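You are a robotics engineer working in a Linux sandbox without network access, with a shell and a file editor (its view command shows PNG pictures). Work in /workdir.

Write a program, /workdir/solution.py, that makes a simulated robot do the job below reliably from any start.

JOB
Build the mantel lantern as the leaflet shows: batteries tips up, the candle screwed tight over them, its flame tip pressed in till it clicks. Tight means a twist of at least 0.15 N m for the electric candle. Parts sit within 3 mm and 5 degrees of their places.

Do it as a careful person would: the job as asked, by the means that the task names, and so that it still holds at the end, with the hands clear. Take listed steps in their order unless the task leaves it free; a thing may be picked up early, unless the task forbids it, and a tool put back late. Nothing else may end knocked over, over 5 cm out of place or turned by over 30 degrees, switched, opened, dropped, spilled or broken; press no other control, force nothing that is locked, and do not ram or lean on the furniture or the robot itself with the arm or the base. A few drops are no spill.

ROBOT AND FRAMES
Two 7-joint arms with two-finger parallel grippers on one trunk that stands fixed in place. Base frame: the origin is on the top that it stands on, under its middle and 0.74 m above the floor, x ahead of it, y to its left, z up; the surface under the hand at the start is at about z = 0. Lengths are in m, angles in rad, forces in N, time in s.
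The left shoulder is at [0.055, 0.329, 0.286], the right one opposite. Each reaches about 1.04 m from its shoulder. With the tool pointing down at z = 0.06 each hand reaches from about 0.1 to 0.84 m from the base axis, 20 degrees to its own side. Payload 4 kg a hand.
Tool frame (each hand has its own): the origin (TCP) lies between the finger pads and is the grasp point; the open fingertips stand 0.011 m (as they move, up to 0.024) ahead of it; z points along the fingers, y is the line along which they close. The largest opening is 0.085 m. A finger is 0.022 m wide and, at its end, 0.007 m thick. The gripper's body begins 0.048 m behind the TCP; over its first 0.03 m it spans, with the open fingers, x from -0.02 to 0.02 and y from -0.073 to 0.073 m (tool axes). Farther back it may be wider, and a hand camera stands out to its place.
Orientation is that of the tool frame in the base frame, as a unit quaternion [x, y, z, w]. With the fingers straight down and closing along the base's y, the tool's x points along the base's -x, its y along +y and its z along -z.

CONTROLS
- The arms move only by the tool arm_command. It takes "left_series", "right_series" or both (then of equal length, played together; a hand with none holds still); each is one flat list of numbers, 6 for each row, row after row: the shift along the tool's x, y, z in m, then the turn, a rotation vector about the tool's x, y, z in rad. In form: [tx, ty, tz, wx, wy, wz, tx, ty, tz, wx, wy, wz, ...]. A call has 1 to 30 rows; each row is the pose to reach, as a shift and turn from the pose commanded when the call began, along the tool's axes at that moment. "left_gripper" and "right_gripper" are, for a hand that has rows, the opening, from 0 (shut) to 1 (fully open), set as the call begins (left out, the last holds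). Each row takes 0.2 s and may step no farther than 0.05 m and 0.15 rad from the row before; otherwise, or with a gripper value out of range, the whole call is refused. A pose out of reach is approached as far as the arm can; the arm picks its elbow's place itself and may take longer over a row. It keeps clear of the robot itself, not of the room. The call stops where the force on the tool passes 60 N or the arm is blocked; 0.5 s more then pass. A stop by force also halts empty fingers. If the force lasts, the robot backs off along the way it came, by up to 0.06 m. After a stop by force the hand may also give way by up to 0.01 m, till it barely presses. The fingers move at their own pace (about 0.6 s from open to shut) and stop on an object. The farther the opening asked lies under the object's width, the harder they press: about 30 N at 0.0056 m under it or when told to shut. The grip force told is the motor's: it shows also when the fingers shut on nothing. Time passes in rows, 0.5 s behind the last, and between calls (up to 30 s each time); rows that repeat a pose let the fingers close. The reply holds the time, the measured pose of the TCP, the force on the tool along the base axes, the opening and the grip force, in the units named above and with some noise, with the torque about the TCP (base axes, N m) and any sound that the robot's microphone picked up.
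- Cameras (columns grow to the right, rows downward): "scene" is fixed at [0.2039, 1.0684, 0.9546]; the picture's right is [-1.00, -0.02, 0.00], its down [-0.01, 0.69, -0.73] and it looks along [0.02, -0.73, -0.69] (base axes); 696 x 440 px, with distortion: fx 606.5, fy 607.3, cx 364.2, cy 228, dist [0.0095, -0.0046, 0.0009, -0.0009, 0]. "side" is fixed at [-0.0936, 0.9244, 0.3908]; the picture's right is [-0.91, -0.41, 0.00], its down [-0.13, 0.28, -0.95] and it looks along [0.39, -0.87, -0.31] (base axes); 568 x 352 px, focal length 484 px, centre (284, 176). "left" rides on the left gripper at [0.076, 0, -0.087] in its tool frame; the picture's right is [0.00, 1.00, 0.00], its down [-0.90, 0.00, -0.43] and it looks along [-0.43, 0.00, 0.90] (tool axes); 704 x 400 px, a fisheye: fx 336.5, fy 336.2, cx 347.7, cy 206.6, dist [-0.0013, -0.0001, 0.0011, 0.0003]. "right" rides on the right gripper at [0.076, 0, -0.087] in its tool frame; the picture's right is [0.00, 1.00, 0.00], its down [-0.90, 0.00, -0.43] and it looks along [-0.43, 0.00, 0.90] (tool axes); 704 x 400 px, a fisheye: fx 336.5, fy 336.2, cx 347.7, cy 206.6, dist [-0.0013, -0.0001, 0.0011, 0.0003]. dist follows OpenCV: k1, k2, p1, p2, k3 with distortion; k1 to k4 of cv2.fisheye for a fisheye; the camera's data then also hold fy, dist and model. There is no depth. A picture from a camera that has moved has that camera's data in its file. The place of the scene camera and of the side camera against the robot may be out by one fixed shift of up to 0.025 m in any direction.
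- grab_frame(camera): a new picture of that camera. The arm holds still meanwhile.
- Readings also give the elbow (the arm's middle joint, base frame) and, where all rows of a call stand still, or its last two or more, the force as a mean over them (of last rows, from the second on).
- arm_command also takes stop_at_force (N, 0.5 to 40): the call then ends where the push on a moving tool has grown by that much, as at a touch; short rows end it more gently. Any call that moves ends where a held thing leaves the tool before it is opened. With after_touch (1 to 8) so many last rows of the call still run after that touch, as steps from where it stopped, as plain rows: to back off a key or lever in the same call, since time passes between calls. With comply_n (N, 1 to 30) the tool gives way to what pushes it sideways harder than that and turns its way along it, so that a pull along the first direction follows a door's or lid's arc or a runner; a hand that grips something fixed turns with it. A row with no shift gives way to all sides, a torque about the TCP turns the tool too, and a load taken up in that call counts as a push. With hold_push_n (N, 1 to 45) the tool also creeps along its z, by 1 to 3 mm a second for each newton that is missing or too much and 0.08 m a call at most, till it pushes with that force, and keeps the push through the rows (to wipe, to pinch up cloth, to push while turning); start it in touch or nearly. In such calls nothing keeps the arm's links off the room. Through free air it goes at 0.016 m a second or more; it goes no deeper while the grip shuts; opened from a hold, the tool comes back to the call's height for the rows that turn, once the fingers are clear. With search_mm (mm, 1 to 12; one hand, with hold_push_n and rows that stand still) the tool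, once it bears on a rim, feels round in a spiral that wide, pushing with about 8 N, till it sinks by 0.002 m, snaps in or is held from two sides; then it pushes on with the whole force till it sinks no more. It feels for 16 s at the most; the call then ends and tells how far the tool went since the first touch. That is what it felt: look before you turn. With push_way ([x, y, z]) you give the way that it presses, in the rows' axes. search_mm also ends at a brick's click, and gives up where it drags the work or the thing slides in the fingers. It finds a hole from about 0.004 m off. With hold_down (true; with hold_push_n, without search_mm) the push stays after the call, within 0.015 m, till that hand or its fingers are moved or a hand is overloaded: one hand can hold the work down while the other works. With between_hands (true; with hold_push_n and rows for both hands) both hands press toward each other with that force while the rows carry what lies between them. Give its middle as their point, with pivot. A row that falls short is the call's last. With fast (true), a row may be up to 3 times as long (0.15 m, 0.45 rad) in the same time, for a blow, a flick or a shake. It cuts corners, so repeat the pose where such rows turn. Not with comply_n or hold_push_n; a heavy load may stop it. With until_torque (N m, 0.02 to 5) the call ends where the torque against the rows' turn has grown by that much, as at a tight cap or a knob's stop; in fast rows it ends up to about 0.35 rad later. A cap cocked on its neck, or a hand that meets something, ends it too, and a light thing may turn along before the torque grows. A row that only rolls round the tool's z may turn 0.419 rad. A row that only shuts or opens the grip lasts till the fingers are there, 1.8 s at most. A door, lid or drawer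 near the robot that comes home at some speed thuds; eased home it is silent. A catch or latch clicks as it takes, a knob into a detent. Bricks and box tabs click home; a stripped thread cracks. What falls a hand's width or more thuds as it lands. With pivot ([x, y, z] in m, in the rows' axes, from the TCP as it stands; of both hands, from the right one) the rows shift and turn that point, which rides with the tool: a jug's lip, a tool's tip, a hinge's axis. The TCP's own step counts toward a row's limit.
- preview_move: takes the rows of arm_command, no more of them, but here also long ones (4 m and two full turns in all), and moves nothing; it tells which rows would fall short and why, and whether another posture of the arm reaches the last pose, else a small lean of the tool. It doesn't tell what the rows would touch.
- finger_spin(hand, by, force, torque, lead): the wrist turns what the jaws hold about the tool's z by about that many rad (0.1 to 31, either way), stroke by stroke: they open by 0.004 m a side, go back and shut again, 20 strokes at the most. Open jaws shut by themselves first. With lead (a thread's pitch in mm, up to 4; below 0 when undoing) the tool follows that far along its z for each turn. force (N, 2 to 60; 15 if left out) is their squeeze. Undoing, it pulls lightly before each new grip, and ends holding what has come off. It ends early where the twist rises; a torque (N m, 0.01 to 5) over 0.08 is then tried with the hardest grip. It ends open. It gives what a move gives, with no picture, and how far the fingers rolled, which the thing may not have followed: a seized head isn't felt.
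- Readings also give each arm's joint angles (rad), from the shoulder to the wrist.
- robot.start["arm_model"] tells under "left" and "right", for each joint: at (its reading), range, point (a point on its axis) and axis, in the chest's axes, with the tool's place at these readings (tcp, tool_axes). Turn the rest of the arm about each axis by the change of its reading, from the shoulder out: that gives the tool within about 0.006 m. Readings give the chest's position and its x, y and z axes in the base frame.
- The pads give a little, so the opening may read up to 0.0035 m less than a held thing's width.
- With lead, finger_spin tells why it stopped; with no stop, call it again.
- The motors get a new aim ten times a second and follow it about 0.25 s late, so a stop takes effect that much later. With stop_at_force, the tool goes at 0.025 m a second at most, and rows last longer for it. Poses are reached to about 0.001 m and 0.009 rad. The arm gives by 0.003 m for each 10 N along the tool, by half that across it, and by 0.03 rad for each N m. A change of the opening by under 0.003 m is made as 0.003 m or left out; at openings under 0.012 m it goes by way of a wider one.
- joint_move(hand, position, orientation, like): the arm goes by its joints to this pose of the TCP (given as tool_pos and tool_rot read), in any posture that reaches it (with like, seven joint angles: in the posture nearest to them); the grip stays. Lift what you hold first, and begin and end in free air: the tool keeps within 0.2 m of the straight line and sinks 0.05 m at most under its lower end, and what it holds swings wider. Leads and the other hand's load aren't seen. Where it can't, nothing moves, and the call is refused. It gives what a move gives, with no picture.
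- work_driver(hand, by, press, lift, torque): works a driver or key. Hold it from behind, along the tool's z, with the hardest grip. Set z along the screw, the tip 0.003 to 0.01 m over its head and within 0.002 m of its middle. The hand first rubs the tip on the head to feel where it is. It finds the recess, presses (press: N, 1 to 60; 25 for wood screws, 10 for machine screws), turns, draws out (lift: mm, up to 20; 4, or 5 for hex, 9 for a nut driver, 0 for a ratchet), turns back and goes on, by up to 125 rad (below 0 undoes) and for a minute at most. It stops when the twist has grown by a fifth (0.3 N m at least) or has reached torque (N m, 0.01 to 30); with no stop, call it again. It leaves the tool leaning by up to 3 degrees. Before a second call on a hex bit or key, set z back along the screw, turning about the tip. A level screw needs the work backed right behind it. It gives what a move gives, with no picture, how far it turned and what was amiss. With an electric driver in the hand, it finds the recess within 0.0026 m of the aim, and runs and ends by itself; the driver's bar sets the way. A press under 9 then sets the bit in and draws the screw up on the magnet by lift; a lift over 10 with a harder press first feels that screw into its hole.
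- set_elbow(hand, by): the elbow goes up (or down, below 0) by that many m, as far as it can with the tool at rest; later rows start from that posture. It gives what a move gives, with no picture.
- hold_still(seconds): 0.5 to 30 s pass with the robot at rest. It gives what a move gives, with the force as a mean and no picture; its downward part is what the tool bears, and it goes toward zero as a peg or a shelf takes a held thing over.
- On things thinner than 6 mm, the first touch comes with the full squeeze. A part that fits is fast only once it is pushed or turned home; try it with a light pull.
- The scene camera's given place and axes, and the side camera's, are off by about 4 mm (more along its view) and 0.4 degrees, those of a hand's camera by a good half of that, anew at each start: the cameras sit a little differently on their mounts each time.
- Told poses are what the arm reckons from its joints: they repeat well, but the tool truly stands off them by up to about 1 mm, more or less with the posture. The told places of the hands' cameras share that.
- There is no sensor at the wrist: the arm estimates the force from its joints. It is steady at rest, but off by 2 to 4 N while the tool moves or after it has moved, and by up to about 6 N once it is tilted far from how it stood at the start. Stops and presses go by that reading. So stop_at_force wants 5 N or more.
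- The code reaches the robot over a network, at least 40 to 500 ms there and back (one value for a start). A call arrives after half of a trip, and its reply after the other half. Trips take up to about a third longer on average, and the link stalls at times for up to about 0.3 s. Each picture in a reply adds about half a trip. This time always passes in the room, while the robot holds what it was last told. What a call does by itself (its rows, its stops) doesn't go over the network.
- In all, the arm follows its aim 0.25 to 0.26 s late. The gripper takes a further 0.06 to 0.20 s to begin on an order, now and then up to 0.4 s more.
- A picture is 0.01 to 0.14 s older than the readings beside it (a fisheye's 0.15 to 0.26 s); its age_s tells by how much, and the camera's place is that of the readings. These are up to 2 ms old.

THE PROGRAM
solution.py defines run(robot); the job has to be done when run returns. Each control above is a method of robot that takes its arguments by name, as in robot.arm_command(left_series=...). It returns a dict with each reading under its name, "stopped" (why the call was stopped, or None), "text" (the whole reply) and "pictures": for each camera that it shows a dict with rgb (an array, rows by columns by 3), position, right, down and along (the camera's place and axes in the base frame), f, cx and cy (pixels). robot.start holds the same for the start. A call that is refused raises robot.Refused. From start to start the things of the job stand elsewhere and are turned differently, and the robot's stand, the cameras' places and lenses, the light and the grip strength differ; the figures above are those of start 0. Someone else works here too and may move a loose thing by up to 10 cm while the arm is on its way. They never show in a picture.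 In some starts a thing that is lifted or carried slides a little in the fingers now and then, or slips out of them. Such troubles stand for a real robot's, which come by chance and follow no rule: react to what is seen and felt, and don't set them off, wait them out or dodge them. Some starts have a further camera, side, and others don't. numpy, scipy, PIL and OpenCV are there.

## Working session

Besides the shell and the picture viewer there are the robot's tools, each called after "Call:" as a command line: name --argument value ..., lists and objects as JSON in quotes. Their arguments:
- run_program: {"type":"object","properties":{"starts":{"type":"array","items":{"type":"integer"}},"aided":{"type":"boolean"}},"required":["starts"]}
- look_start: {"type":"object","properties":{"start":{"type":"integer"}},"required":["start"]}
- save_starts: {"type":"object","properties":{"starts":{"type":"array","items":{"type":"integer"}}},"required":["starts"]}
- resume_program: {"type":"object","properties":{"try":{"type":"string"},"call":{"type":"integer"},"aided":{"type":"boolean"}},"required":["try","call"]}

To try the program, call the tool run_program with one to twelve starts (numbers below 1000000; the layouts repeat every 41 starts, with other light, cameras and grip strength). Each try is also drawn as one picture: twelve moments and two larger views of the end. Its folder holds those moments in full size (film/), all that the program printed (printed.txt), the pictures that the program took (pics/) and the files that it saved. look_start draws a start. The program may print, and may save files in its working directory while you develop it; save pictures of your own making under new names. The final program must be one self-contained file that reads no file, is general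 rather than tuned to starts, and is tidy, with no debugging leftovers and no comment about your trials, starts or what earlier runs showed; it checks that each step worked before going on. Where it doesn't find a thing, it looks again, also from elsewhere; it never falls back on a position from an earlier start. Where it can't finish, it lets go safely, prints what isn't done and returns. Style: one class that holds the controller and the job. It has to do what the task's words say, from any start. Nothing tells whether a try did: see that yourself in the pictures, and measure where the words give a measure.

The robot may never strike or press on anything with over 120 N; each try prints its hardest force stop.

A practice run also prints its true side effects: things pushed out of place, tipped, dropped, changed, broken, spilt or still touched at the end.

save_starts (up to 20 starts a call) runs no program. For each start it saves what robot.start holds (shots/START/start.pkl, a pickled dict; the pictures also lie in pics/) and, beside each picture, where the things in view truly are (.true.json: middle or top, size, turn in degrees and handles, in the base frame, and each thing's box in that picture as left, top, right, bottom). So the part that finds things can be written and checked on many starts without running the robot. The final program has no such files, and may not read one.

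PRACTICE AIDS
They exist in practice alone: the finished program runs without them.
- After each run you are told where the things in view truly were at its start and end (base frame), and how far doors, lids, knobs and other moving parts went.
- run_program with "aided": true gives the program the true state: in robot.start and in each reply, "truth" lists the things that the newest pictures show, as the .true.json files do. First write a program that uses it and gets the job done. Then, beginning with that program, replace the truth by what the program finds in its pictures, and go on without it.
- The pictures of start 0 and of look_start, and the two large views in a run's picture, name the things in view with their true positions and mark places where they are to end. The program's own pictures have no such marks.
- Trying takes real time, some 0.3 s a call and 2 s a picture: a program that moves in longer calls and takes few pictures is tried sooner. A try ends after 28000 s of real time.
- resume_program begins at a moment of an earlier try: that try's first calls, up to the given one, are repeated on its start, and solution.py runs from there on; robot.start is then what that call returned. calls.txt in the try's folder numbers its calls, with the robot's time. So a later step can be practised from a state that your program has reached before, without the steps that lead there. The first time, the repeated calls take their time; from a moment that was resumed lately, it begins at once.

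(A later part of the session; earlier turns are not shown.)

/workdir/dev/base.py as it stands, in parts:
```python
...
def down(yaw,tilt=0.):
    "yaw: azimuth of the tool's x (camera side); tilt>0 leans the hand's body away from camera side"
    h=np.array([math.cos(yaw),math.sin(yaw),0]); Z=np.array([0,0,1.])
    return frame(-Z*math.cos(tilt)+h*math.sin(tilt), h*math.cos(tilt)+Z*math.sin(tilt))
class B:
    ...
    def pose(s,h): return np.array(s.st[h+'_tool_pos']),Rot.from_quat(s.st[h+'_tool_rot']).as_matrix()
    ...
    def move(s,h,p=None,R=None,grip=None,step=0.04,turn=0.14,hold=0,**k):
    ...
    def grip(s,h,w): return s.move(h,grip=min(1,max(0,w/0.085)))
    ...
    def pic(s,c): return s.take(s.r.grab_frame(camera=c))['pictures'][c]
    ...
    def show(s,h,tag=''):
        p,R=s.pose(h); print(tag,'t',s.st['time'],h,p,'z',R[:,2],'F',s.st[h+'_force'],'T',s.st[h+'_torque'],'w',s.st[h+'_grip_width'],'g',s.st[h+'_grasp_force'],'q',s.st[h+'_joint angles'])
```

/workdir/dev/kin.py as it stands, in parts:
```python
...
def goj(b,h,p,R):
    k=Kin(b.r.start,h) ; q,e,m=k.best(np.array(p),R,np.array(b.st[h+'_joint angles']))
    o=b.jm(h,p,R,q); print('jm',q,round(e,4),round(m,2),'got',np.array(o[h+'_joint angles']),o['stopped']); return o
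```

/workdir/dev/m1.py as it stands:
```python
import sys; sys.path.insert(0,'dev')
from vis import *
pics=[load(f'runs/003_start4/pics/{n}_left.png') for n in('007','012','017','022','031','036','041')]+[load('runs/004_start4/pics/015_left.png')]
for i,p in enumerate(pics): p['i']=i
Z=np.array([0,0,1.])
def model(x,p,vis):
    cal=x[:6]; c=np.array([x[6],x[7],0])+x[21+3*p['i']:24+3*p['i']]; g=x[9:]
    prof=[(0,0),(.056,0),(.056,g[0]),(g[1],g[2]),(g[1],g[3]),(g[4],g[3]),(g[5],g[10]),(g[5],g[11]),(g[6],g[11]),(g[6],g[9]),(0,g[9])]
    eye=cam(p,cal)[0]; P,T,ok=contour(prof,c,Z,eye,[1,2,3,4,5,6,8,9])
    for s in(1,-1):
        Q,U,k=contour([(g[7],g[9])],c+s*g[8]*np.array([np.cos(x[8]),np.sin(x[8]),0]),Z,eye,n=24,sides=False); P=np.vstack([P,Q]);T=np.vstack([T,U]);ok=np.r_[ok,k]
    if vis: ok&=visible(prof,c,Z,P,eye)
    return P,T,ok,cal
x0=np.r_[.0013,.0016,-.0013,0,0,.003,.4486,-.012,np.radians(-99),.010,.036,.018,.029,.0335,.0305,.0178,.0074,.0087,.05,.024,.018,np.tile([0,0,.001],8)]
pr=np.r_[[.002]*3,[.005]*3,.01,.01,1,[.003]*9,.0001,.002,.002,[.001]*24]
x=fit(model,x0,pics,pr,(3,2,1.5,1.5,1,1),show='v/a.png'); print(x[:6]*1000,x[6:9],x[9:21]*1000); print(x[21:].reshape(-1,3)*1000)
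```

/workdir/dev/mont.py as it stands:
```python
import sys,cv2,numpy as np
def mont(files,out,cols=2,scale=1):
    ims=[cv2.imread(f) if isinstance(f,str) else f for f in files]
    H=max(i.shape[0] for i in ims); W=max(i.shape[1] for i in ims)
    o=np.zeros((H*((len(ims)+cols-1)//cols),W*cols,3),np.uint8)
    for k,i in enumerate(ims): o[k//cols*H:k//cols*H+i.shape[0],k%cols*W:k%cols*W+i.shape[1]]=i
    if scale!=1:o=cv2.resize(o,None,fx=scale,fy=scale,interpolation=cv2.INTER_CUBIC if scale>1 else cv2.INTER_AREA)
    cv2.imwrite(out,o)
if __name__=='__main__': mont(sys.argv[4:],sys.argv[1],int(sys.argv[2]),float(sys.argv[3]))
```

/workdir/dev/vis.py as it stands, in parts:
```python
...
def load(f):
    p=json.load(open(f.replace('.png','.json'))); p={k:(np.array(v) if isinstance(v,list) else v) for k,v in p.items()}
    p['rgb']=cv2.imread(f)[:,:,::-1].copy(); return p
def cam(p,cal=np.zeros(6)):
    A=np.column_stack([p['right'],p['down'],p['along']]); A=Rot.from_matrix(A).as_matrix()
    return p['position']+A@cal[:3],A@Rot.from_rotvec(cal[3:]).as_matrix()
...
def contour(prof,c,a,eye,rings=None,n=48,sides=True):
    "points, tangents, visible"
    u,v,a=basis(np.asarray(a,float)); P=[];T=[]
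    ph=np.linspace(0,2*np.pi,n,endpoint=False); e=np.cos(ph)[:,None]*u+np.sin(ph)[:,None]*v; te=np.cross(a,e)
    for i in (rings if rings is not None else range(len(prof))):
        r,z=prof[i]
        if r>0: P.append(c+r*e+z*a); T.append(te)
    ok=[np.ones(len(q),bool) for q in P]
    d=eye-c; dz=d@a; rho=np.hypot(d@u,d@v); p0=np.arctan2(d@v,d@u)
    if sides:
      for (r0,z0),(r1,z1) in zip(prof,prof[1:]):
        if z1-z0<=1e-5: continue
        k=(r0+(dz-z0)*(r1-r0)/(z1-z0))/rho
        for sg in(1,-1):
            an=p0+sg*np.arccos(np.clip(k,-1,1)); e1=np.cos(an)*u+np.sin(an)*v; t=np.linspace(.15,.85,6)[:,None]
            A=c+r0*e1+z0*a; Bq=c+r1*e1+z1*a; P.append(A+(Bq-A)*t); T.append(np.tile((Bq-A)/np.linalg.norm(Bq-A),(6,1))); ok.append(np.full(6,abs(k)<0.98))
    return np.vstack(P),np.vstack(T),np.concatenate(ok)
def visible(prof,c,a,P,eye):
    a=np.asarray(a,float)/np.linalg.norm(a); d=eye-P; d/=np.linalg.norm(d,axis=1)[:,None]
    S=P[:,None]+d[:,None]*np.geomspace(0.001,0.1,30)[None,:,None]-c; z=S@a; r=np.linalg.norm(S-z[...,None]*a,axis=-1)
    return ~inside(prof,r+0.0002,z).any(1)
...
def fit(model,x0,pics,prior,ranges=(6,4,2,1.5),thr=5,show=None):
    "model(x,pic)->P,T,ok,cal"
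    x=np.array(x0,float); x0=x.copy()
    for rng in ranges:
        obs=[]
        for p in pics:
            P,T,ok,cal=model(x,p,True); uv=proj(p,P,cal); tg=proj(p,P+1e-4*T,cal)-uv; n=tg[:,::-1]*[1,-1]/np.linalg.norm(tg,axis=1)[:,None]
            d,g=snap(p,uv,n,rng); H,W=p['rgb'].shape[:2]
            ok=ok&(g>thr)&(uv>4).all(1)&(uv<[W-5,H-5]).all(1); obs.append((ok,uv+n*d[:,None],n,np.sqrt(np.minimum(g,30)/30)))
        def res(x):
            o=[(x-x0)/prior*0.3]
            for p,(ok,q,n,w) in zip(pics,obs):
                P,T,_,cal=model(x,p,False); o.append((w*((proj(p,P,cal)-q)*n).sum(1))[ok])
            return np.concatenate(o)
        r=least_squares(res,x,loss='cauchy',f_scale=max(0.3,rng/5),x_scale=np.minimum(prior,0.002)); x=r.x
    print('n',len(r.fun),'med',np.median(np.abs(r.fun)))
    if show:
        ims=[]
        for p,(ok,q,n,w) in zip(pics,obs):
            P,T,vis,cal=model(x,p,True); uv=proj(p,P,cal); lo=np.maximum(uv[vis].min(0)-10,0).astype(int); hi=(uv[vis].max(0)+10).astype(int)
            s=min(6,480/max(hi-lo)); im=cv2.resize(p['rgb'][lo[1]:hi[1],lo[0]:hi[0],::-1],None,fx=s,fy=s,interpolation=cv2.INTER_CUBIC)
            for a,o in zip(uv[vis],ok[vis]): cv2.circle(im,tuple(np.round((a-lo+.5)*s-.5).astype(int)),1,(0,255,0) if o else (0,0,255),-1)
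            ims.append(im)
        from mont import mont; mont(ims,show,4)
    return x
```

View /workdir/v/a.png

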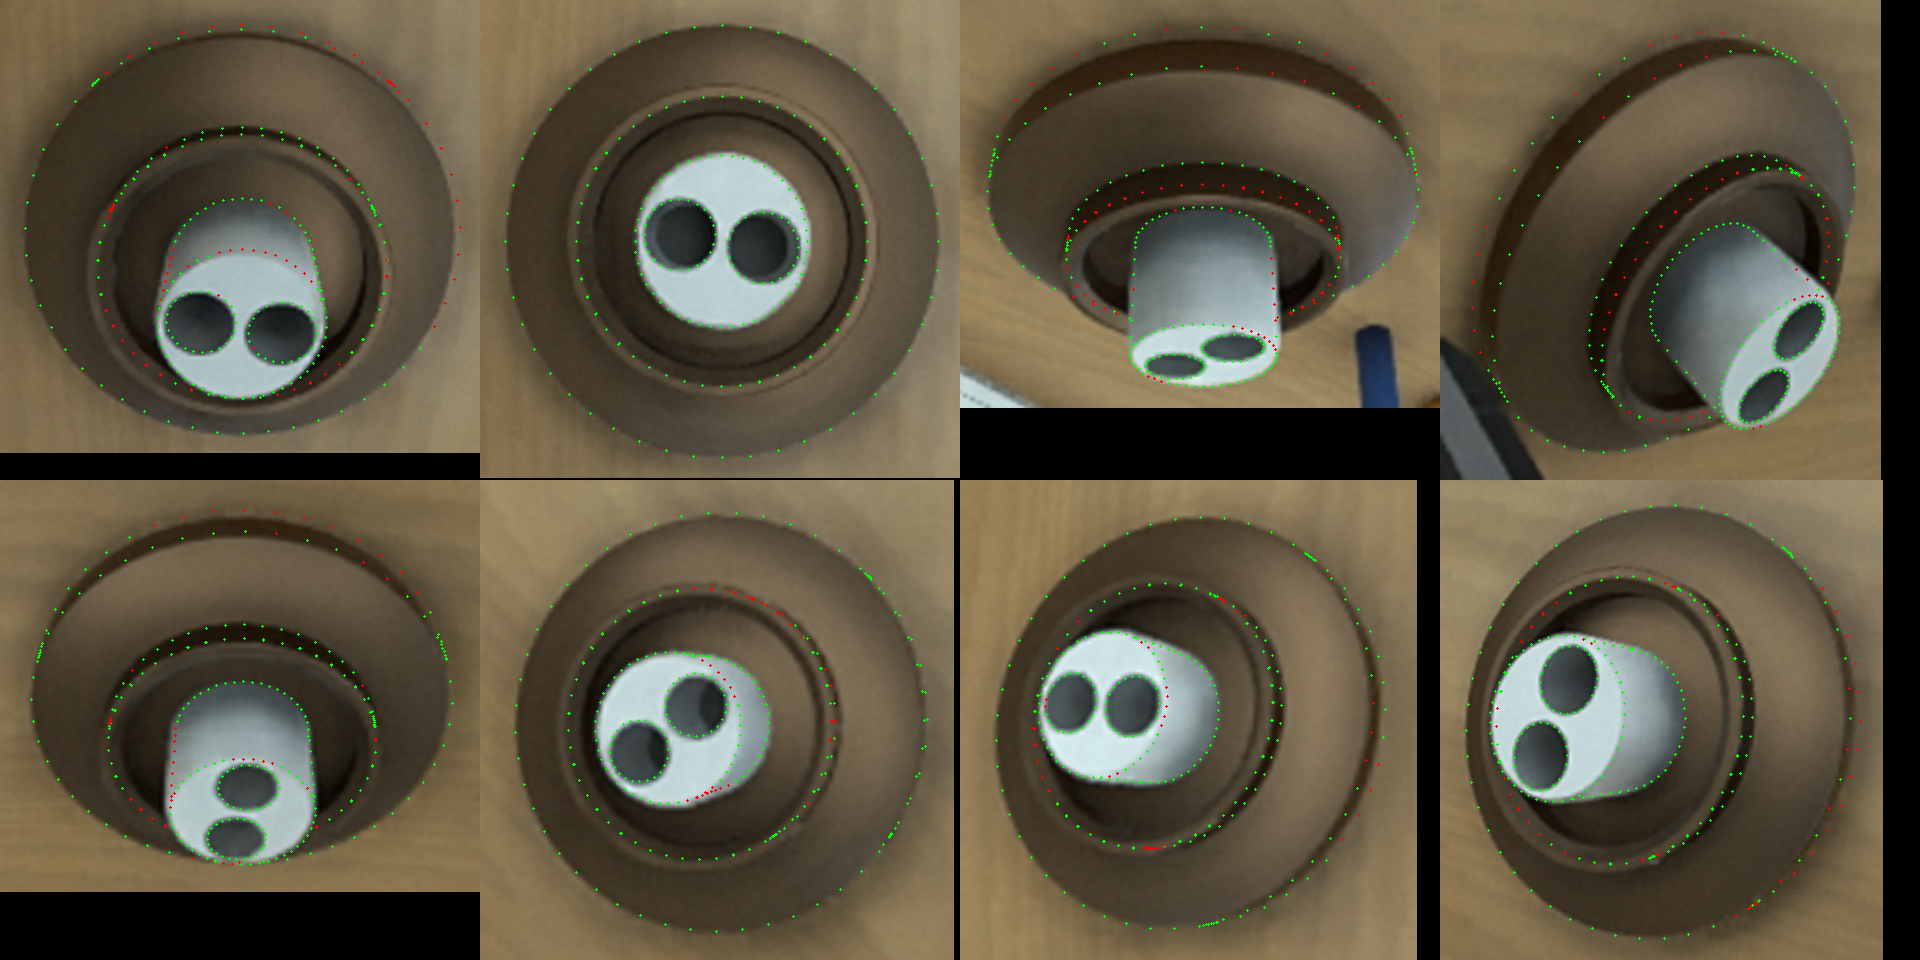

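```bash
cd /workdir; python3 - <<'E'
s=open('dev/vis.py').read()
s=s.replace("        if z1-z0<=1e-5: continue\n        k=(r0+(dz-z0)*(r1-r0)/(z1-z0))/rho","        k=(r0+(dz-z0)*(r1-r0)/(z1-z0))/rho if z1-z0>1e-5 else 9.")
s=s.replace("T.append(np.tile((Bq-A)/np.linalg.norm(Bq-A),(6,1)))","T.append(np.tile((Bq-A+1e-9)/np.linalg.norm(Bq-A+1e-9),(6,1)))")
s=s.replace("s=min(6,480/max(hi-lo))","s=min(6,330/max(hi-lo))").replace("mont(ims,show,4)","mont(ims,show,len(ims))")
open('dev/vis.py','w').write(s)
E
cat >> dev/m1.py <<'E'
CAL=x[:6].copy()
def L(r,n): return load(f'runs/00{r}_start4/pics/{n}_left.png')
def part(name,pics,c,az,g0,proff,rings=None,ranges=(5,3,2,1.5,1.5,1),gp=.002):
    for i,p in enumerate(pics): p['i']=i
    n=len(g0)
    def model(x,p,vis):
        a=Z if az is None else np.array([np.cos(x[3]),np.sin(x[3]),x[4]]); cc=x[:3]+x[5+n+3*p['i']:8+n+3*p['i']]
        prof=proff(x[5:5+n]); eye=cam(p,CAL)[0]; P,T,ok=contour(prof,cc,a,eye,rings,n=32)
        if vis: ok&=visible(prof,cc,a,P,eye)
        return P,T,ok,CAL
    x0=np.r_[c,az or 0,0,g0,np.zeros(3*len(pics))]; pr=np.r_[.005,.005,.001,.1,.01,[gp]*n,[.0006]*(3*len(pics))]
    x=fit(model,x0,pics,pr,ranges,show=f'v/{name}.png'); print(name,x[:5],x[5:5+n]*1000)
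part('roof',[L(3,'022'),L(3,'027'),L(3,'031'),L(3,'041')],[.284,.025,.001],None,[.008,.010,.005,.030,.036,.010,.036],
  lambda g:[(0,0),(.025,0),(.025,g[0]),(g[6],g[0]),(g[6],g[1]),(g[2],g[3]),(g[2],g[4]),(g[5],g[4]),(g[5],.049),(g[5]-.001,.05),(0,.05)],[4,7,8])
part('bat',[L(3,'017'),L(3,'007'),L(3,'031'),L(4,'015')],[.553,-.031,.001],None,[.007,.035,.049],lambda g:[(0,0),(g[0],0),(g[0],g[1]),(g[0],g[2]),(0,g[2])])
a=np.radians(77); d=np.array([np.cos(a),np.sin(a),0])
part('can',[L(4,'022'),L(4,'027'),L(4,'032'),L(3,'041'),L(3,'046')],np.array([.574,.276,.024])-.038*d,a,[.023,.076,.019,.0045],
  lambda g:[(0,.06),(g[2],.06),(g[2],0),(g[0],0),(g[0],g[1]),(g[3],g[1]),(g[3],.065),(0,.065)],[2,3,4,5])
a=np.radians(-94); d=np.array([np.cos(a),np.sin(a),0])
part('tip',[L(4,'010'),L(3,'036'),L(3,'031'),L(3,'007')],np.array([.629,-.043,.008])-.0225*d,a,[.004,.011,.006,.007,.0065,.004,.045],
  lambda g:[(0,0),(g[0],0),(g[0],g[1]),(g[2],g[1]),(g[3],.02),(g[4],.028),(g[5],.037),(0.0005,g[6]),(0,g[6])],[1,3],(4,3,2,1.5,1))
part('ch',[L(4,'037'),L(4,'042')],[.061,.168,0.001],None,[.0295,.0265,.135],lambda g:[(g[1],0),(g[0],0),(g[0],g[2]),(g[1],g[2])],[1,2,3],(3,2,1.5,1))
from mont import mont
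mont(['v/a.png']+[f'v/{n}.png' for n in('roof','bat','can','tip','ch')],'v/b.png',1)
im=cv2.imread('v/b.png'); cv2.imwrite('v/b.png',im[:,:1650])
E
python3 dev/m1.py
```

```text
n 2622 med 0.18444430299729936
[ 0.2763  1.5888 -1.1491 -1.534   2.0812  4.3569] [ 0.4487 -0.013  -1.7253] [ 9.8122 36.0337 18.6239 27.9905 33.3714 30.3863 17.7796  7.173   8.5405 48.4659 25.0776 17.6876]
[[ 1.5005 -0.0986  1.0268]
 [-0.1716  0.7861  1.9663]
 [ 0.7702 -0.4875  1.8305]
 [ 1.1202 -0.0335  1.7118]
 [-1.1001 -0.8979  0.4289]
 [ 0.0499  0.2947  1.5177]
 [-0.5198 -0.2531  0.6239]
 [-1.8644  0.8408  0.8743]]
n 328 med 0.09893711897352003
roof [ 0.2845  0.0264  0.0007 -0.      0.    ] [ 8.0041 12.7448  5.1673 30.1747 34.9643 10.7345 35.7245]
n 368 med 0.24184979252890207
bat [ 0.5527 -0.03    0.0026 -0.      0.    ] [ 6.7354 33.5121 47.0494]Traceback (most recent call last):
  File "/workdir/dev/m1.py", line 33, in <module>
    part('can',[L(4,'022'),L(4,'027'),L(4,'032'),L(3,'041'),L(3,'046')],np.array([.574,.276,.024])-.038*d,a,[.023,.076,.019,.0045],
    ~~~~^^^^^^^^^^^^^^^^^^^^^^^^^^^^^^^^^^^^^^^^^^^^^^^^^^^^^^^^^^^^^^^^^^^^^^^^^^^^^^^^^^^^^^^^^^^^^^^^^^^^^^^^^^^^^^^^^^^^^^^^^^^
      lambda g:[(0,.06),(g[2],.06),(g[2],0),(g[0],0),(g[0],g[1]),(g[3],g[1]),(g[3],.065),(0,.065)],[2,3,4,5])
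      ^^^^^^^^^^^^^^^^^^^^^^^^^^^^^^^^^^^^^^^^^^^^^^^^^^^^^^^^^^^^^^^^^^^^^^^^^^^^^^^^^^^^^^^^^^^^^^^^^^^^^^^
  File "/workdir/dev/m1.py", line 28, in part
    x=fit(model,x0,pics,pr,ranges,show=f'v/{name}.png'); print(name,x[:5],x[5:5+n]*1000)
  File "/workdir/dev/vis.py", line 65, in fit
    r=least_squares(res,x,loss='cauchy',f_scale=max(0.3,rng/5),x_scale=np.minimum(prior,0.002)); x=r.x
    return func(*args, **kwargs)
    result = trf(vector_fun.fun, vector_fun.jac, x0, f0, J0, lb, ub, ftol, xtol,
                 gtol, max_nfev, x_scale, loss_function, tr_solver,
                 tr_options.copy(), verbose, callback=callback_wrapped)
    return trf_no_bounds(
        fun, jac, x0, f0, J0, ftol, xtol, gtol, max_nfev, x_scale,
        loss_function, tr_solver, tr_options, verbose, callback=callback)
    f_new = fun(x_new)
    self._update_fun()
    ~~~~~~~~~~~~~~~~^^
    self.f = self.fun_wrapped(xp_copy(self.x))
             ~~~~~~~~~~~~~~~~^^^^^^^^^^^^^^^^^
    return np.atleast_1d(self.fun(x))
                         ~~~~~~~~^^^
    return self.f(x, *self.args, **self.kwargs)
           ~~~~~~^^^^^^^^^^^^^^^^^^^^^^^^^^^^^^
  File "/workdir/dev/vis.py", line 63, in res
    P,T,_,cal=model(x,p,False); o.append((w*((proj(p,P,cal)-q)*n).sum(1))[ok])
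                                              ~~~~~~~~~~~~~^~
ValueError: operands could not be broadcast together with shapes (180,2) (212,2) 
```

View /workdir/v/b.png

```text
The path /workdir/v/b.png does not exist. Please provide a valid path.
```

```bash
cd /workdir; sed -i 's/if r>0: P.append/if r!=0: P.append/' dev/vis.py; python3 dev/m1.py 2>&1 | tail -8
```

```text
n 368 med 0.24184979252890207
bat [ 0.5527 -0.03    0.0026 -0.      0.    ] [ 6.7354 33.5121 47.0494]
n 352 med 0.1794512881475645
can [0.5654 0.24   0.0231 1.3386 0.0088] [22.8356 75.6089 18.6198  3.9246]
n 363 med 0.15302763413877157
tip [ 0.6294 -0.021   0.0078 -1.5751  0.0025] [ 3.7354 11.5475  3.614   7.3804  6.5049  3.9832 44.8922]
n 170 med 0.18608870408107808
ch [ 0.0606  0.1682  0.0008  0.     -0.    ] [ 29.2605  25.7085 133.9457]
```

View /workdir/v/b.png

```text
read_image /workdir/v/b.png failed: ret.returncode=1, ret.stderr=b'convert: the picture is 1650x7560 pixels; each side may be at most 4096\n'
```

```bash
cd /workdir; python3 -c "
import cv2,numpy as np
ims=[cv2.imread(f'v/{n}.png') for n in('roof','can','tip','ch')]
W=1650
cv2.imwrite('v/b.png',np.vstack([np.pad(i[:,:W],((0,0),(0,max(0,W-i.shape[1])),(0,0))) for i in ims]))"
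```

```text
(no output)
```

View /workdir/v/b.png

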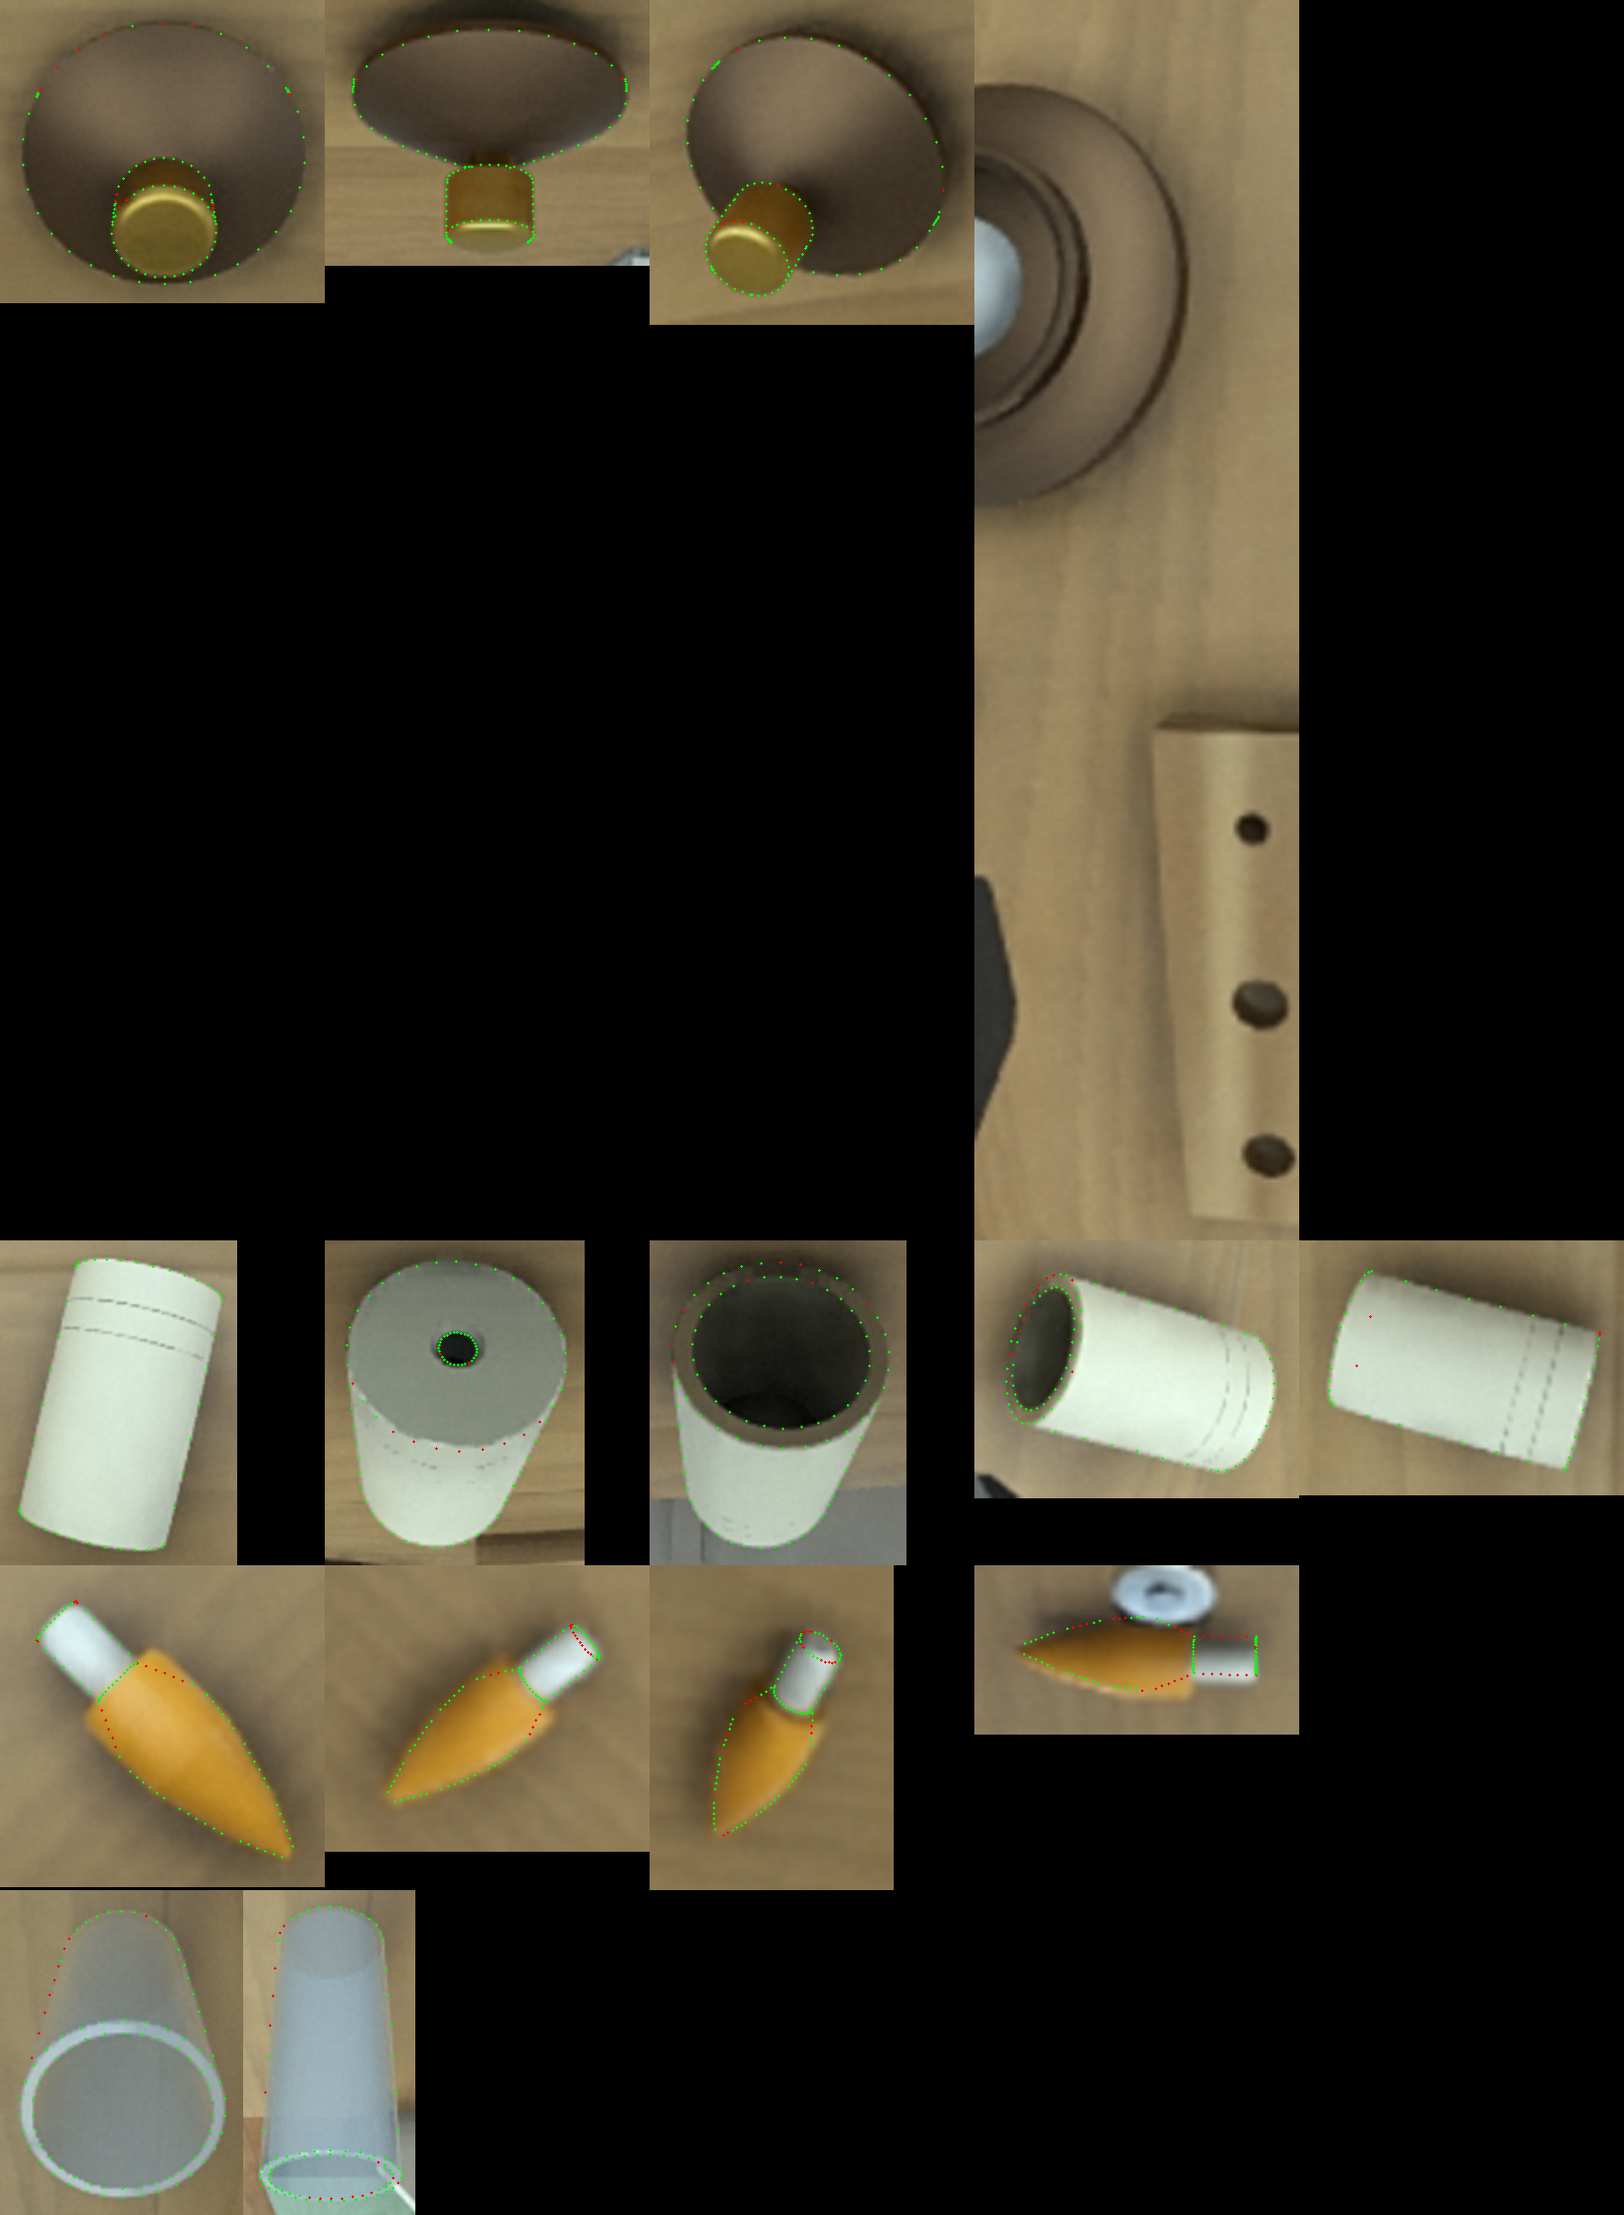

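```bash
cd /workdir
cat > dev/e3.py <<'E'
Z=np.array([0,0,1.])
def snd(o): return [l for l in o['text'].split('\n') if not l.startswith(('left','right','chest','time'))]
def batteries(b,h,foot,fy):
    e=np.array([math.cos(fy),math.sin(fy),0])
    for k,bp in enumerate([(0.339,0.154),(0.185,0.339)]):
        R=down(0.); b.move(h,b.pose(h)[0]*[1,1,0]+[0,0,0.25]); goj(b,h,[*bp,0.25],R)
        b.move(h,[*bp,0.10],grip=0.5,hold=1); b.pic(h); b.move(h,[*bp,0.058],hold=1); b.pic(h); b.grip(h,0.0); b.show(h,'grip'); b.move(h,[*bp,0.14],hold=1); b.pic(h)
        t=foot+e*0.00855*(1 if k else -1); R=down(fy)
        b.move(h,t+Z*0.14,R); b.move(h,t+Z*0.113,hold=1); b.pic(h); b.show(h,'above')
        o=b.move(h,t+Z*0.070,step=0.004,stop_at_force=6); b.show(h,'down'); print(snd(o))
        if b.pose(h)[0][2]>0.1:
            o=b.move(h,hold=2,hold_push_n=8,search_mm=3); b.show(h,'search'); print(snd(o))
        b.pic(h); b.grip(h,0.03); b.move(h,b.pose(h)[0]+Z*0.05,hold=1); b.pic(h)
def stand(b,h,c,az,s,beta,w,dest,daz,zlow):
    a=np.array([math.cos(az),math.sin(az),0])
    R=down(az+math.pi,math.pi/2-beta); g=np.array(c)+a*s
    b.move(h,b.pose(h)[0]*[1,1,0]+[0,0,0.25]); goj(b,h,g-R[:,2]*0.06+Z*0.15,R)
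    b.move(h,g-R[:,2]*0.06,grip=w,hold=1); b.pic(h); b.move(h,g,hold=1,step=0.02); b.pic(h); b.grip(h,0); b.show(h,'grip'); b.pic(h)
    b.move(h,g+Z*0.15); R2=down(daz,-beta)
    goj(b,h,dest+Z*0.08,R2); b.pic(h); b.move(h,dest+Z*0.008,hold=1); b.pic(h); b.pic('scene'); b.show(h,'above')
    o=b.move(h,dest-Z*zlow,step=0.004,stop_at_force=6); b.show(h,'down'); print(snd(o)); b.pic(h)
    return R2
def run(robot):
    b=B(robot); h='left'; foot=np.array([0.232,0.047,0]); fy=math.radians(-64)
    b.move('right',[0.3,-0.35,0.40])
    batteries(b,h,foot,fy)
    R2=stand(b,h,[0.297,0.491,0.023],math.radians(193),0.008,math.radians(50),1,foot+Z*(0.072+0.046),math.radians(100),0.06)
    b.grip(h,0.07); b.move(h,b.pose(h)[0]-R2[:,2]*0.07,hold=1); b.pic(h); b.pic('scene')
    b.move(h,b.pose(h)[0]+Z*0.1); goj(b,h,foot+Z*0.22,down(-1.)); b.move(h,foot+Z*0.17,hold=1); b.pic(h)
E
cat dev/base.py dev/kin.py dev/e3.py > solution.py
```

```text
(no output)
```

Call:
run_program --starts '[0]'

```text
start 0: the program crashed; ended at 67 s after 38 calls; force stops 0; side effects: none; picture: runs/005_start0/film.png
truly, at the start (base frame, m): lantern foot middle [0.232, 0.047, 0.025], turned -64.0 degrees; battery middle [0.185, 0.339, 0.025], turned 109.0 degrees; battery middle [0.339, 0.154, 0.025], turned -171.0 degrees; frosted glass chimney middle [0.187, -0.176, 0.068], turned -12.0 degrees; lantern roof middle [0.287, -0.173, 0.025], turned 106.0 degrees; electric candle middle [0.297, 0.491, 0.023], turned 13.0 degrees; flame tip middle [0.334, 0.399, 0.007], turned 98.0 degrees; leaflet middle [0.486, 0.001, 0.133], turned -88.0 degrees; parts block middle [0.24, 0.235, 0.009], turned -90.0 degrees
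truly, at the end (base frame, m): lantern foot middle [0.232, 0.047, 0.025], turned -64.0 degrees; battery middle [0.185, 0.339, 0.025], turned 109.0 degrees; battery middle [0.228, 0.055, 0.045], turned 125.0 degrees; frosted glass chimney middle [0.187, -0.176, 0.068], turned -12.0 degrees; lantern roof middle [0.287, -0.173, 0.025], turned 106.0 degrees; electric candle middle [0.297, 0.491, 0.023], turned 13.0 degrees; flame tip middle [0.334, 0.399, 0.007], turned 98.0 degrees; leaflet middle [0.486, 0.001, 0.133], turned -88.0 degrees; parts block middle [0.24, 0.235, 0.009], turned -90.0 degrees
 29.9 q [-1.684, -0.515, -2.47, 2.213, -0.574, 0.586, 0.754]
["stopped in row 11 (left hand): the force on the tool changed by as much as was asked; the commanded pose now lies on the row's line, as far along as the tool got"]
jm [-0.7683 -0.4586 -0.3605  2.3368 -0.1657  1.242   0.4964] 0.0 0.19 got [-0.735 -0.45  -0.353  2.335 -0.155  1.239  0.469] None
grip t 41.1 left [0.1864 0.3386 0.1777] z [-0.004  0.002 -1.   ] F [0.0, 0.5, 1.3] T [-0.02, 0.15, -0.02] w 0.0 g 21.7 q [-1.161, -0.393, -0.691, 2.529, -0.302, 0.944, 0.688]
above t 46.4 left [0.2379 0.0398 0.2332] z [ 0.0006 -0.0028 -1.    ] F [-0.1, 0.3, 1.9] T [0.03, -0.03, -0.01] w 0.0 g 21.9 q [-1.127, -0.625, -1.529, 1.908, -0.648, 1.323, 0.902]
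down t 49.6 left [0.2384 0.0395 0.1901] z [ 0.0006 -0.0028 -1.    ] F [0.5, 0.3, 2.2] T [0.02, 0.11, -0.07] w 0.0 g 21.9 q [-1.185, -0.67, -1.614, 1.991, -0.723, 1.218, 0.963]
[]
search t 62.3 left [0.2382 0.0395 0.1105] z [ 0.0006 -0.0028 -1.    ] F [0.2, 1.0, 1.4] T [-0.15, 0.14, 0.01] w 0.0 g 21.9 q [-1.306, -0.775, -1.794, 2.112, -0.911, 1.045, 1.11]
[]
Traceback (most recent call last):
  File "solution.py", line 118, in run
    R2=stand(b,h,[0.297,0.491,0.023],math.radians(193),0.008,math.radians(50),1,foot+Z*(0.072+0.046),math.radians(100),0.06)
  File "solution.py", line 108, in stand
    b.move(h,b.pose(h)[0]*[1,1,0]+[0,0,0.25]); goj(b,h,g-R[:,2]*0.06+Z*0.15,R)
                                               ~~~^^^^^^^^^^^^^^^^^^^^^^^^^^^^
  File "solution.py", line 91, in goj
    o=b.jm(h,p,R,q); print('jm',q,round(e,4),round(m,2),'got',np.array(o[h+'_joint angles']),o['stopped']); return o
  File "solution.py", line 46, in jm
    return s.call('joint_move',hand=h,position=[float(v) for v in p],orientation=[float(v) for v in Rot.from_matrix(R).as_quat()],**k)
           ~~~~~~^^^^^^^^^^^^^^^^^^^^^^^^^^^^^^^^^^^^^^^^^^^^^^^^^^^^^^^^^^^^^^^^^^^^^^^^^^^^^^^^^^^^^^^^^^^^^^^^^^^^^^^^^^^^^^^^^^^^^
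  File "solution.py", line 21, in call
    o=s.take(getattr(s.r,name)(**k))
             ~~~~~~~~~~~~~~~~~^^^^^
Refused: it found no way there; nothing moved
```

```bash
cd /workdir; cut -c1-260 runs/005_start0/printed.txt | head -8; python3 dev/mont.py v/a.png 3 0.8 $(ls runs/005_start0/pics/*left.png | sed -n 2,7p)
```

```text
jm [-1.6614 -0.2809 -1.9302  1.902  -0.2878  1.1542 -0.1629] 0.0 0.63 got [-1.632 -0.307 -1.871  1.899 -0.321  1.169 -0.124] None
grip t 17.2 left [0.3398 0.1548 0.0579] z [ 0.004  0.    -1.   ] F [-0.4, 0.5, 1.6] T [-0.02, -0.02, -0.09] w 0.0136 g 29.4 q [-2.023, -0.653, -2.267, 2.206, -0.855, 0.665, 0.375]
above t 22.5 left [0.2288 0.0547 0.1125] z [ 0.0066  0.003  -1.    ] F [-0.2, 0.5, 0.5] T [0.01, -0.04, 0.04] w 0.0136 g 30.0 q [-1.614, -0.436, -2.396, 2.173, -0.457, 0.689, 0.646]
stopped stopped in row 11 (left hand): the force on the tool changed by as much as was asked; the commanded pose now lies on the row's line, as far along as the tool got
down t 25.7 left [0.2287 0.0544 0.0777] z [ 0.0055  0.0013 -1.    ] F [-0.8, -0.8, 1.6] T [0.12, -0.2, -0.12] w 0.0136 g 29.9 q [-1.684, -0.515, -2.47, 2.213, -0.574, 0.586, 0.754]
["stopped in row 11 (left hand): the force on the tool changed by as much as was asked; the commanded pose now lies on the row's line, as far along as the tool got"]
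jm [-0.7683 -0.4586 -0.3605  2.3368 -0.1657  1.242   0.4964] 0.0 0.19 got [-0.735 -0.45  -0.353  2.335 -0.155  1.239  0.469] None
grip t 41.1 left [0.1864 0.3386 0.1777] z [-0.004  0.002 -1.   ] F [0.0, 0.5, 1.3] T [-0.02, 0.15, -0.02] w 0.0 g 21.7 q [-1.161, -0.393, -0.691, 2.529, -0.302, 0.944, 0.688]
```

View /workdir/v/a.png

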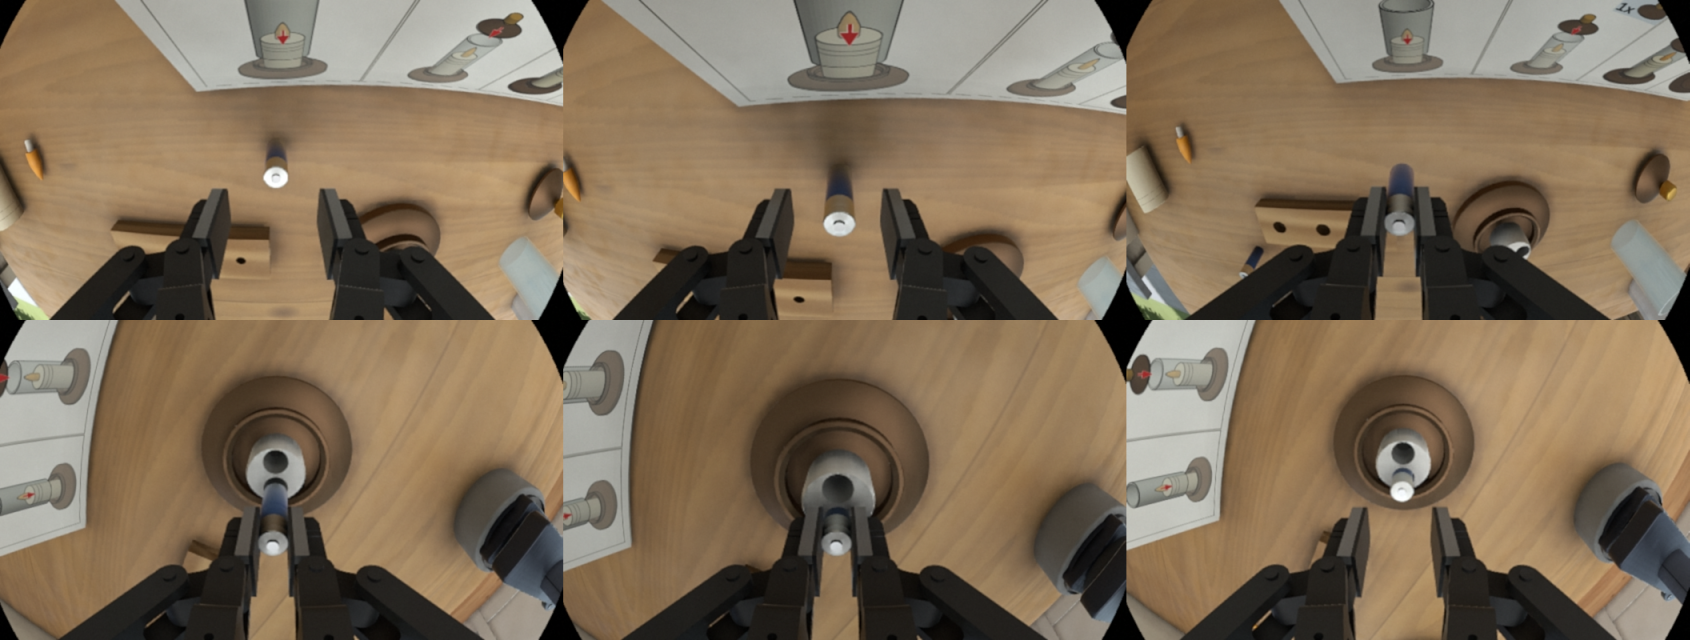

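```bash
cd /workdir
cat > dev/e3.py <<'E'
Z=np.array([0,0,1.])
def snd(o): return [l[:230] for l in o['text'].split('\n') if not l.startswith(('left_','right_','chest','time','left joints','right joints','stopped'))]
def batteries(b,foot,fy):
    e=np.array([math.cos(fy),math.sin(fy),0])
    for k,(h,bp,yaw) in enumerate([('left',(0.339,0.154),-1.2),('right',(0.185,0.339),1.)]):
        R=down(yaw); b.move(h,b.pose(h)[0]*[1,1,0]+[0,0,0.3]); goj(b,h,[*bp,0.2],R)
        b.move(h,[*bp,0.10],grip=0.5,hold=1); b.move(h,[*bp,0.058],hold=1); b.grip(h,0.0); b.move(h,[*bp,0.14],hold=1)
        t=foot+e*0.00855*(1 if k else -1); R=down(fy+k*math.pi)
        b.move(h,t+Z*0.14,R); b.move(h,t+Z*0.113,hold=1)
        o=b.move(h,t+Z*0.070,step=0.004,stop_at_force=6); b.show(h,'down'); print(snd(o))
        if b.pose(h)[0][2]>0.1:
            o=b.move(h,hold=2,hold_push_n=8,search_mm=3); b.show(h,'search'); print(snd(o))
        b.grip(h,0.03); b.move(h,b.pose(h)[0]+Z*0.2); b.move(h,[0.3,0.35*(1-2*k),0.4])
def stand(b,h,c,az,s,beta,w,dest,daz,zlow):
    a=np.array([math.cos(az),math.sin(az),0])
    R=down(az,beta-math.pi/2); g=np.array(c)+a*s
    b.move(h,b.pose(h)[0]*[1,1,0]+[0,0,0.25]); goj(b,h,g-R[:,2]*0.06+Z*0.1,R)
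    b.move(h,g-R[:,2]*0.06,grip=w,hold=1); b.pic(h); b.move(h,g,hold=1,step=0.02); b.grip(h,0); b.show(h,'grip'); b.pic(h)
    b.move(h,g+Z*0.2); R2=down(daz,beta)
    goj(b,h,dest+Z*0.08,R2); b.move(h,dest+Z*0.008,hold=1); b.pic(h); b.pic('scene'); b.pic('side'); b.show(h,'above')
    o=b.move(h,dest-Z*zlow,step=0.004,stop_at_force=6); b.show(h,'down'); print(snd(o)); b.pic(h)
    return R2
def run(robot):
    b=B(robot); h='left'; foot=np.array([0.232,0.047,0]); fy=math.radians(-64)
    b.move('right',[0.3,-0.35,0.40])
    batteries(b,foot,fy)
    R2=stand(b,h,[0.297,0.491,0.023],math.radians(193),0.008,math.radians(75),1,foot+Z*(0.072+0.046),math.radians(-115),0.06)
    b.grip(h,0.07); b.move(h,b.pose(h)[0]-R2[:,2]*0.07,hold=1); b.pic(h)
    b.move(h,b.pose(h)[0]+Z*0.15); goj(b,h,foot+Z*0.22,down(-1.)); b.move(h,foot+Z*0.17,hold=1); b.pic(h)
E
cat dev/base.py dev/kin.py dev/e3.py | sed 's/; print(.jm.,q.*; return o/; return o/; s/,.q.,s.st\[h+._joint angles.\]//' > solution.py
```

```text
(no output)
```

Call:
run_program --starts '[0]'

```text
start 0: the program crashed; ended at 35 s after 15 calls; force stops 0; side effects: none; picture: runs/006_start0/film.png
truly, at the start (base frame, m): lantern foot middle [0.232, 0.047, 0.025], turned -64.0 degrees; battery middle [0.185, 0.339, 0.025], turned 109.0 degrees; battery middle [0.339, 0.154, 0.025], turned -171.0 degrees; frosted glass chimney middle [0.187, -0.176, 0.068], turned -12.0 degrees; lantern roof middle [0.287, -0.173, 0.025], turned 106.0 degrees; electric candle middle [0.297, 0.491, 0.023], turned 13.0 degrees; flame tip middle [0.334, 0.399, 0.007], turned 98.0 degrees; leaflet middle [0.486, 0.001, 0.133], turned -88.0 degrees; parts block middle [0.24, 0.235, 0.009], turned -90.0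 degrees
truly, at the end (base frame, m): lantern foot middle [0.232, 0.047, 0.025], turned -64.0 degrees; battery middle [0.185, 0.339, 0.025], turned 109.0 degrees; battery middle [0.229, 0.054, 0.045], turned -166.0 degrees; frosted glass chimney middle [0.187, -0.176, 0.068], turned -12.0 degrees; lantern roof middle [0.287, -0.173, 0.025], turned 106.0 degrees; electric candle middle [0.297, 0.491, 0.023], turned 13.0 degrees; flame tip middle [0.334, 0.399, 0.007], turned 98.0 degrees; parts block middle [0.24, 0.235, 0.009], turned -90.0 degrees; leaflet middle [0.486, 0.001, 0.133], turned -88.0 degrees
stopped stopped in row 11 (left hand): the force on the tool changed by as much as was asked; the commanded pose now lies on the row's line, as far along as the tool got
down t 27.1 left [0.2288 0.054  0.0783] z [ 0.0066  0.003  -1.    ] F [0.2, 0.3, 2.3] T [0.05, -0.01, -0.05] w 0.014 g 29.6
[]
Traceback (most recent call last):
  File "solution.py", line 117, in run
    batteries(b,foot,fy)
    ~~~~~~~~~^^^^^^^^^^^
  File "solution.py", line 97, in batteries
    R=down(yaw); b.move(h,b.pose(h)[0]*[1,1,0]+[0,0,0.3]); goj(b,h,[*bp,0.2],R)
                                                           ~~~^^^^^^^^^^^^^^^^^
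  File "solution.py", line 91, in goj
    o=b.jm(h,p,R,q); return o
  File "solution.py", line 46, in jm
    return s.call('joint_move',hand=h,position=[float(v) for v in p],orientation=[float(v) for v in Rot.from_matrix(R).as_quat()],**k)
           ~~~~~~^^^^^^^^^^^^^^^^^^^^^^^^^^^^^^^^^^^^^^^^^^^^^^^^^^^^^^^^^^^^^^^^^^^^^^^^^^^^^^^^^^^^^^^^^^^^^^^^^^^^^^^^^^^^^^^^^^^^^
  File "solution.py", line 21, in call
    o=s.take(getattr(s.r,name)(**k))
             ~~~~~~~~~~~~~~~~~^^^^^
Refused: it found no way there; nothing moved
```

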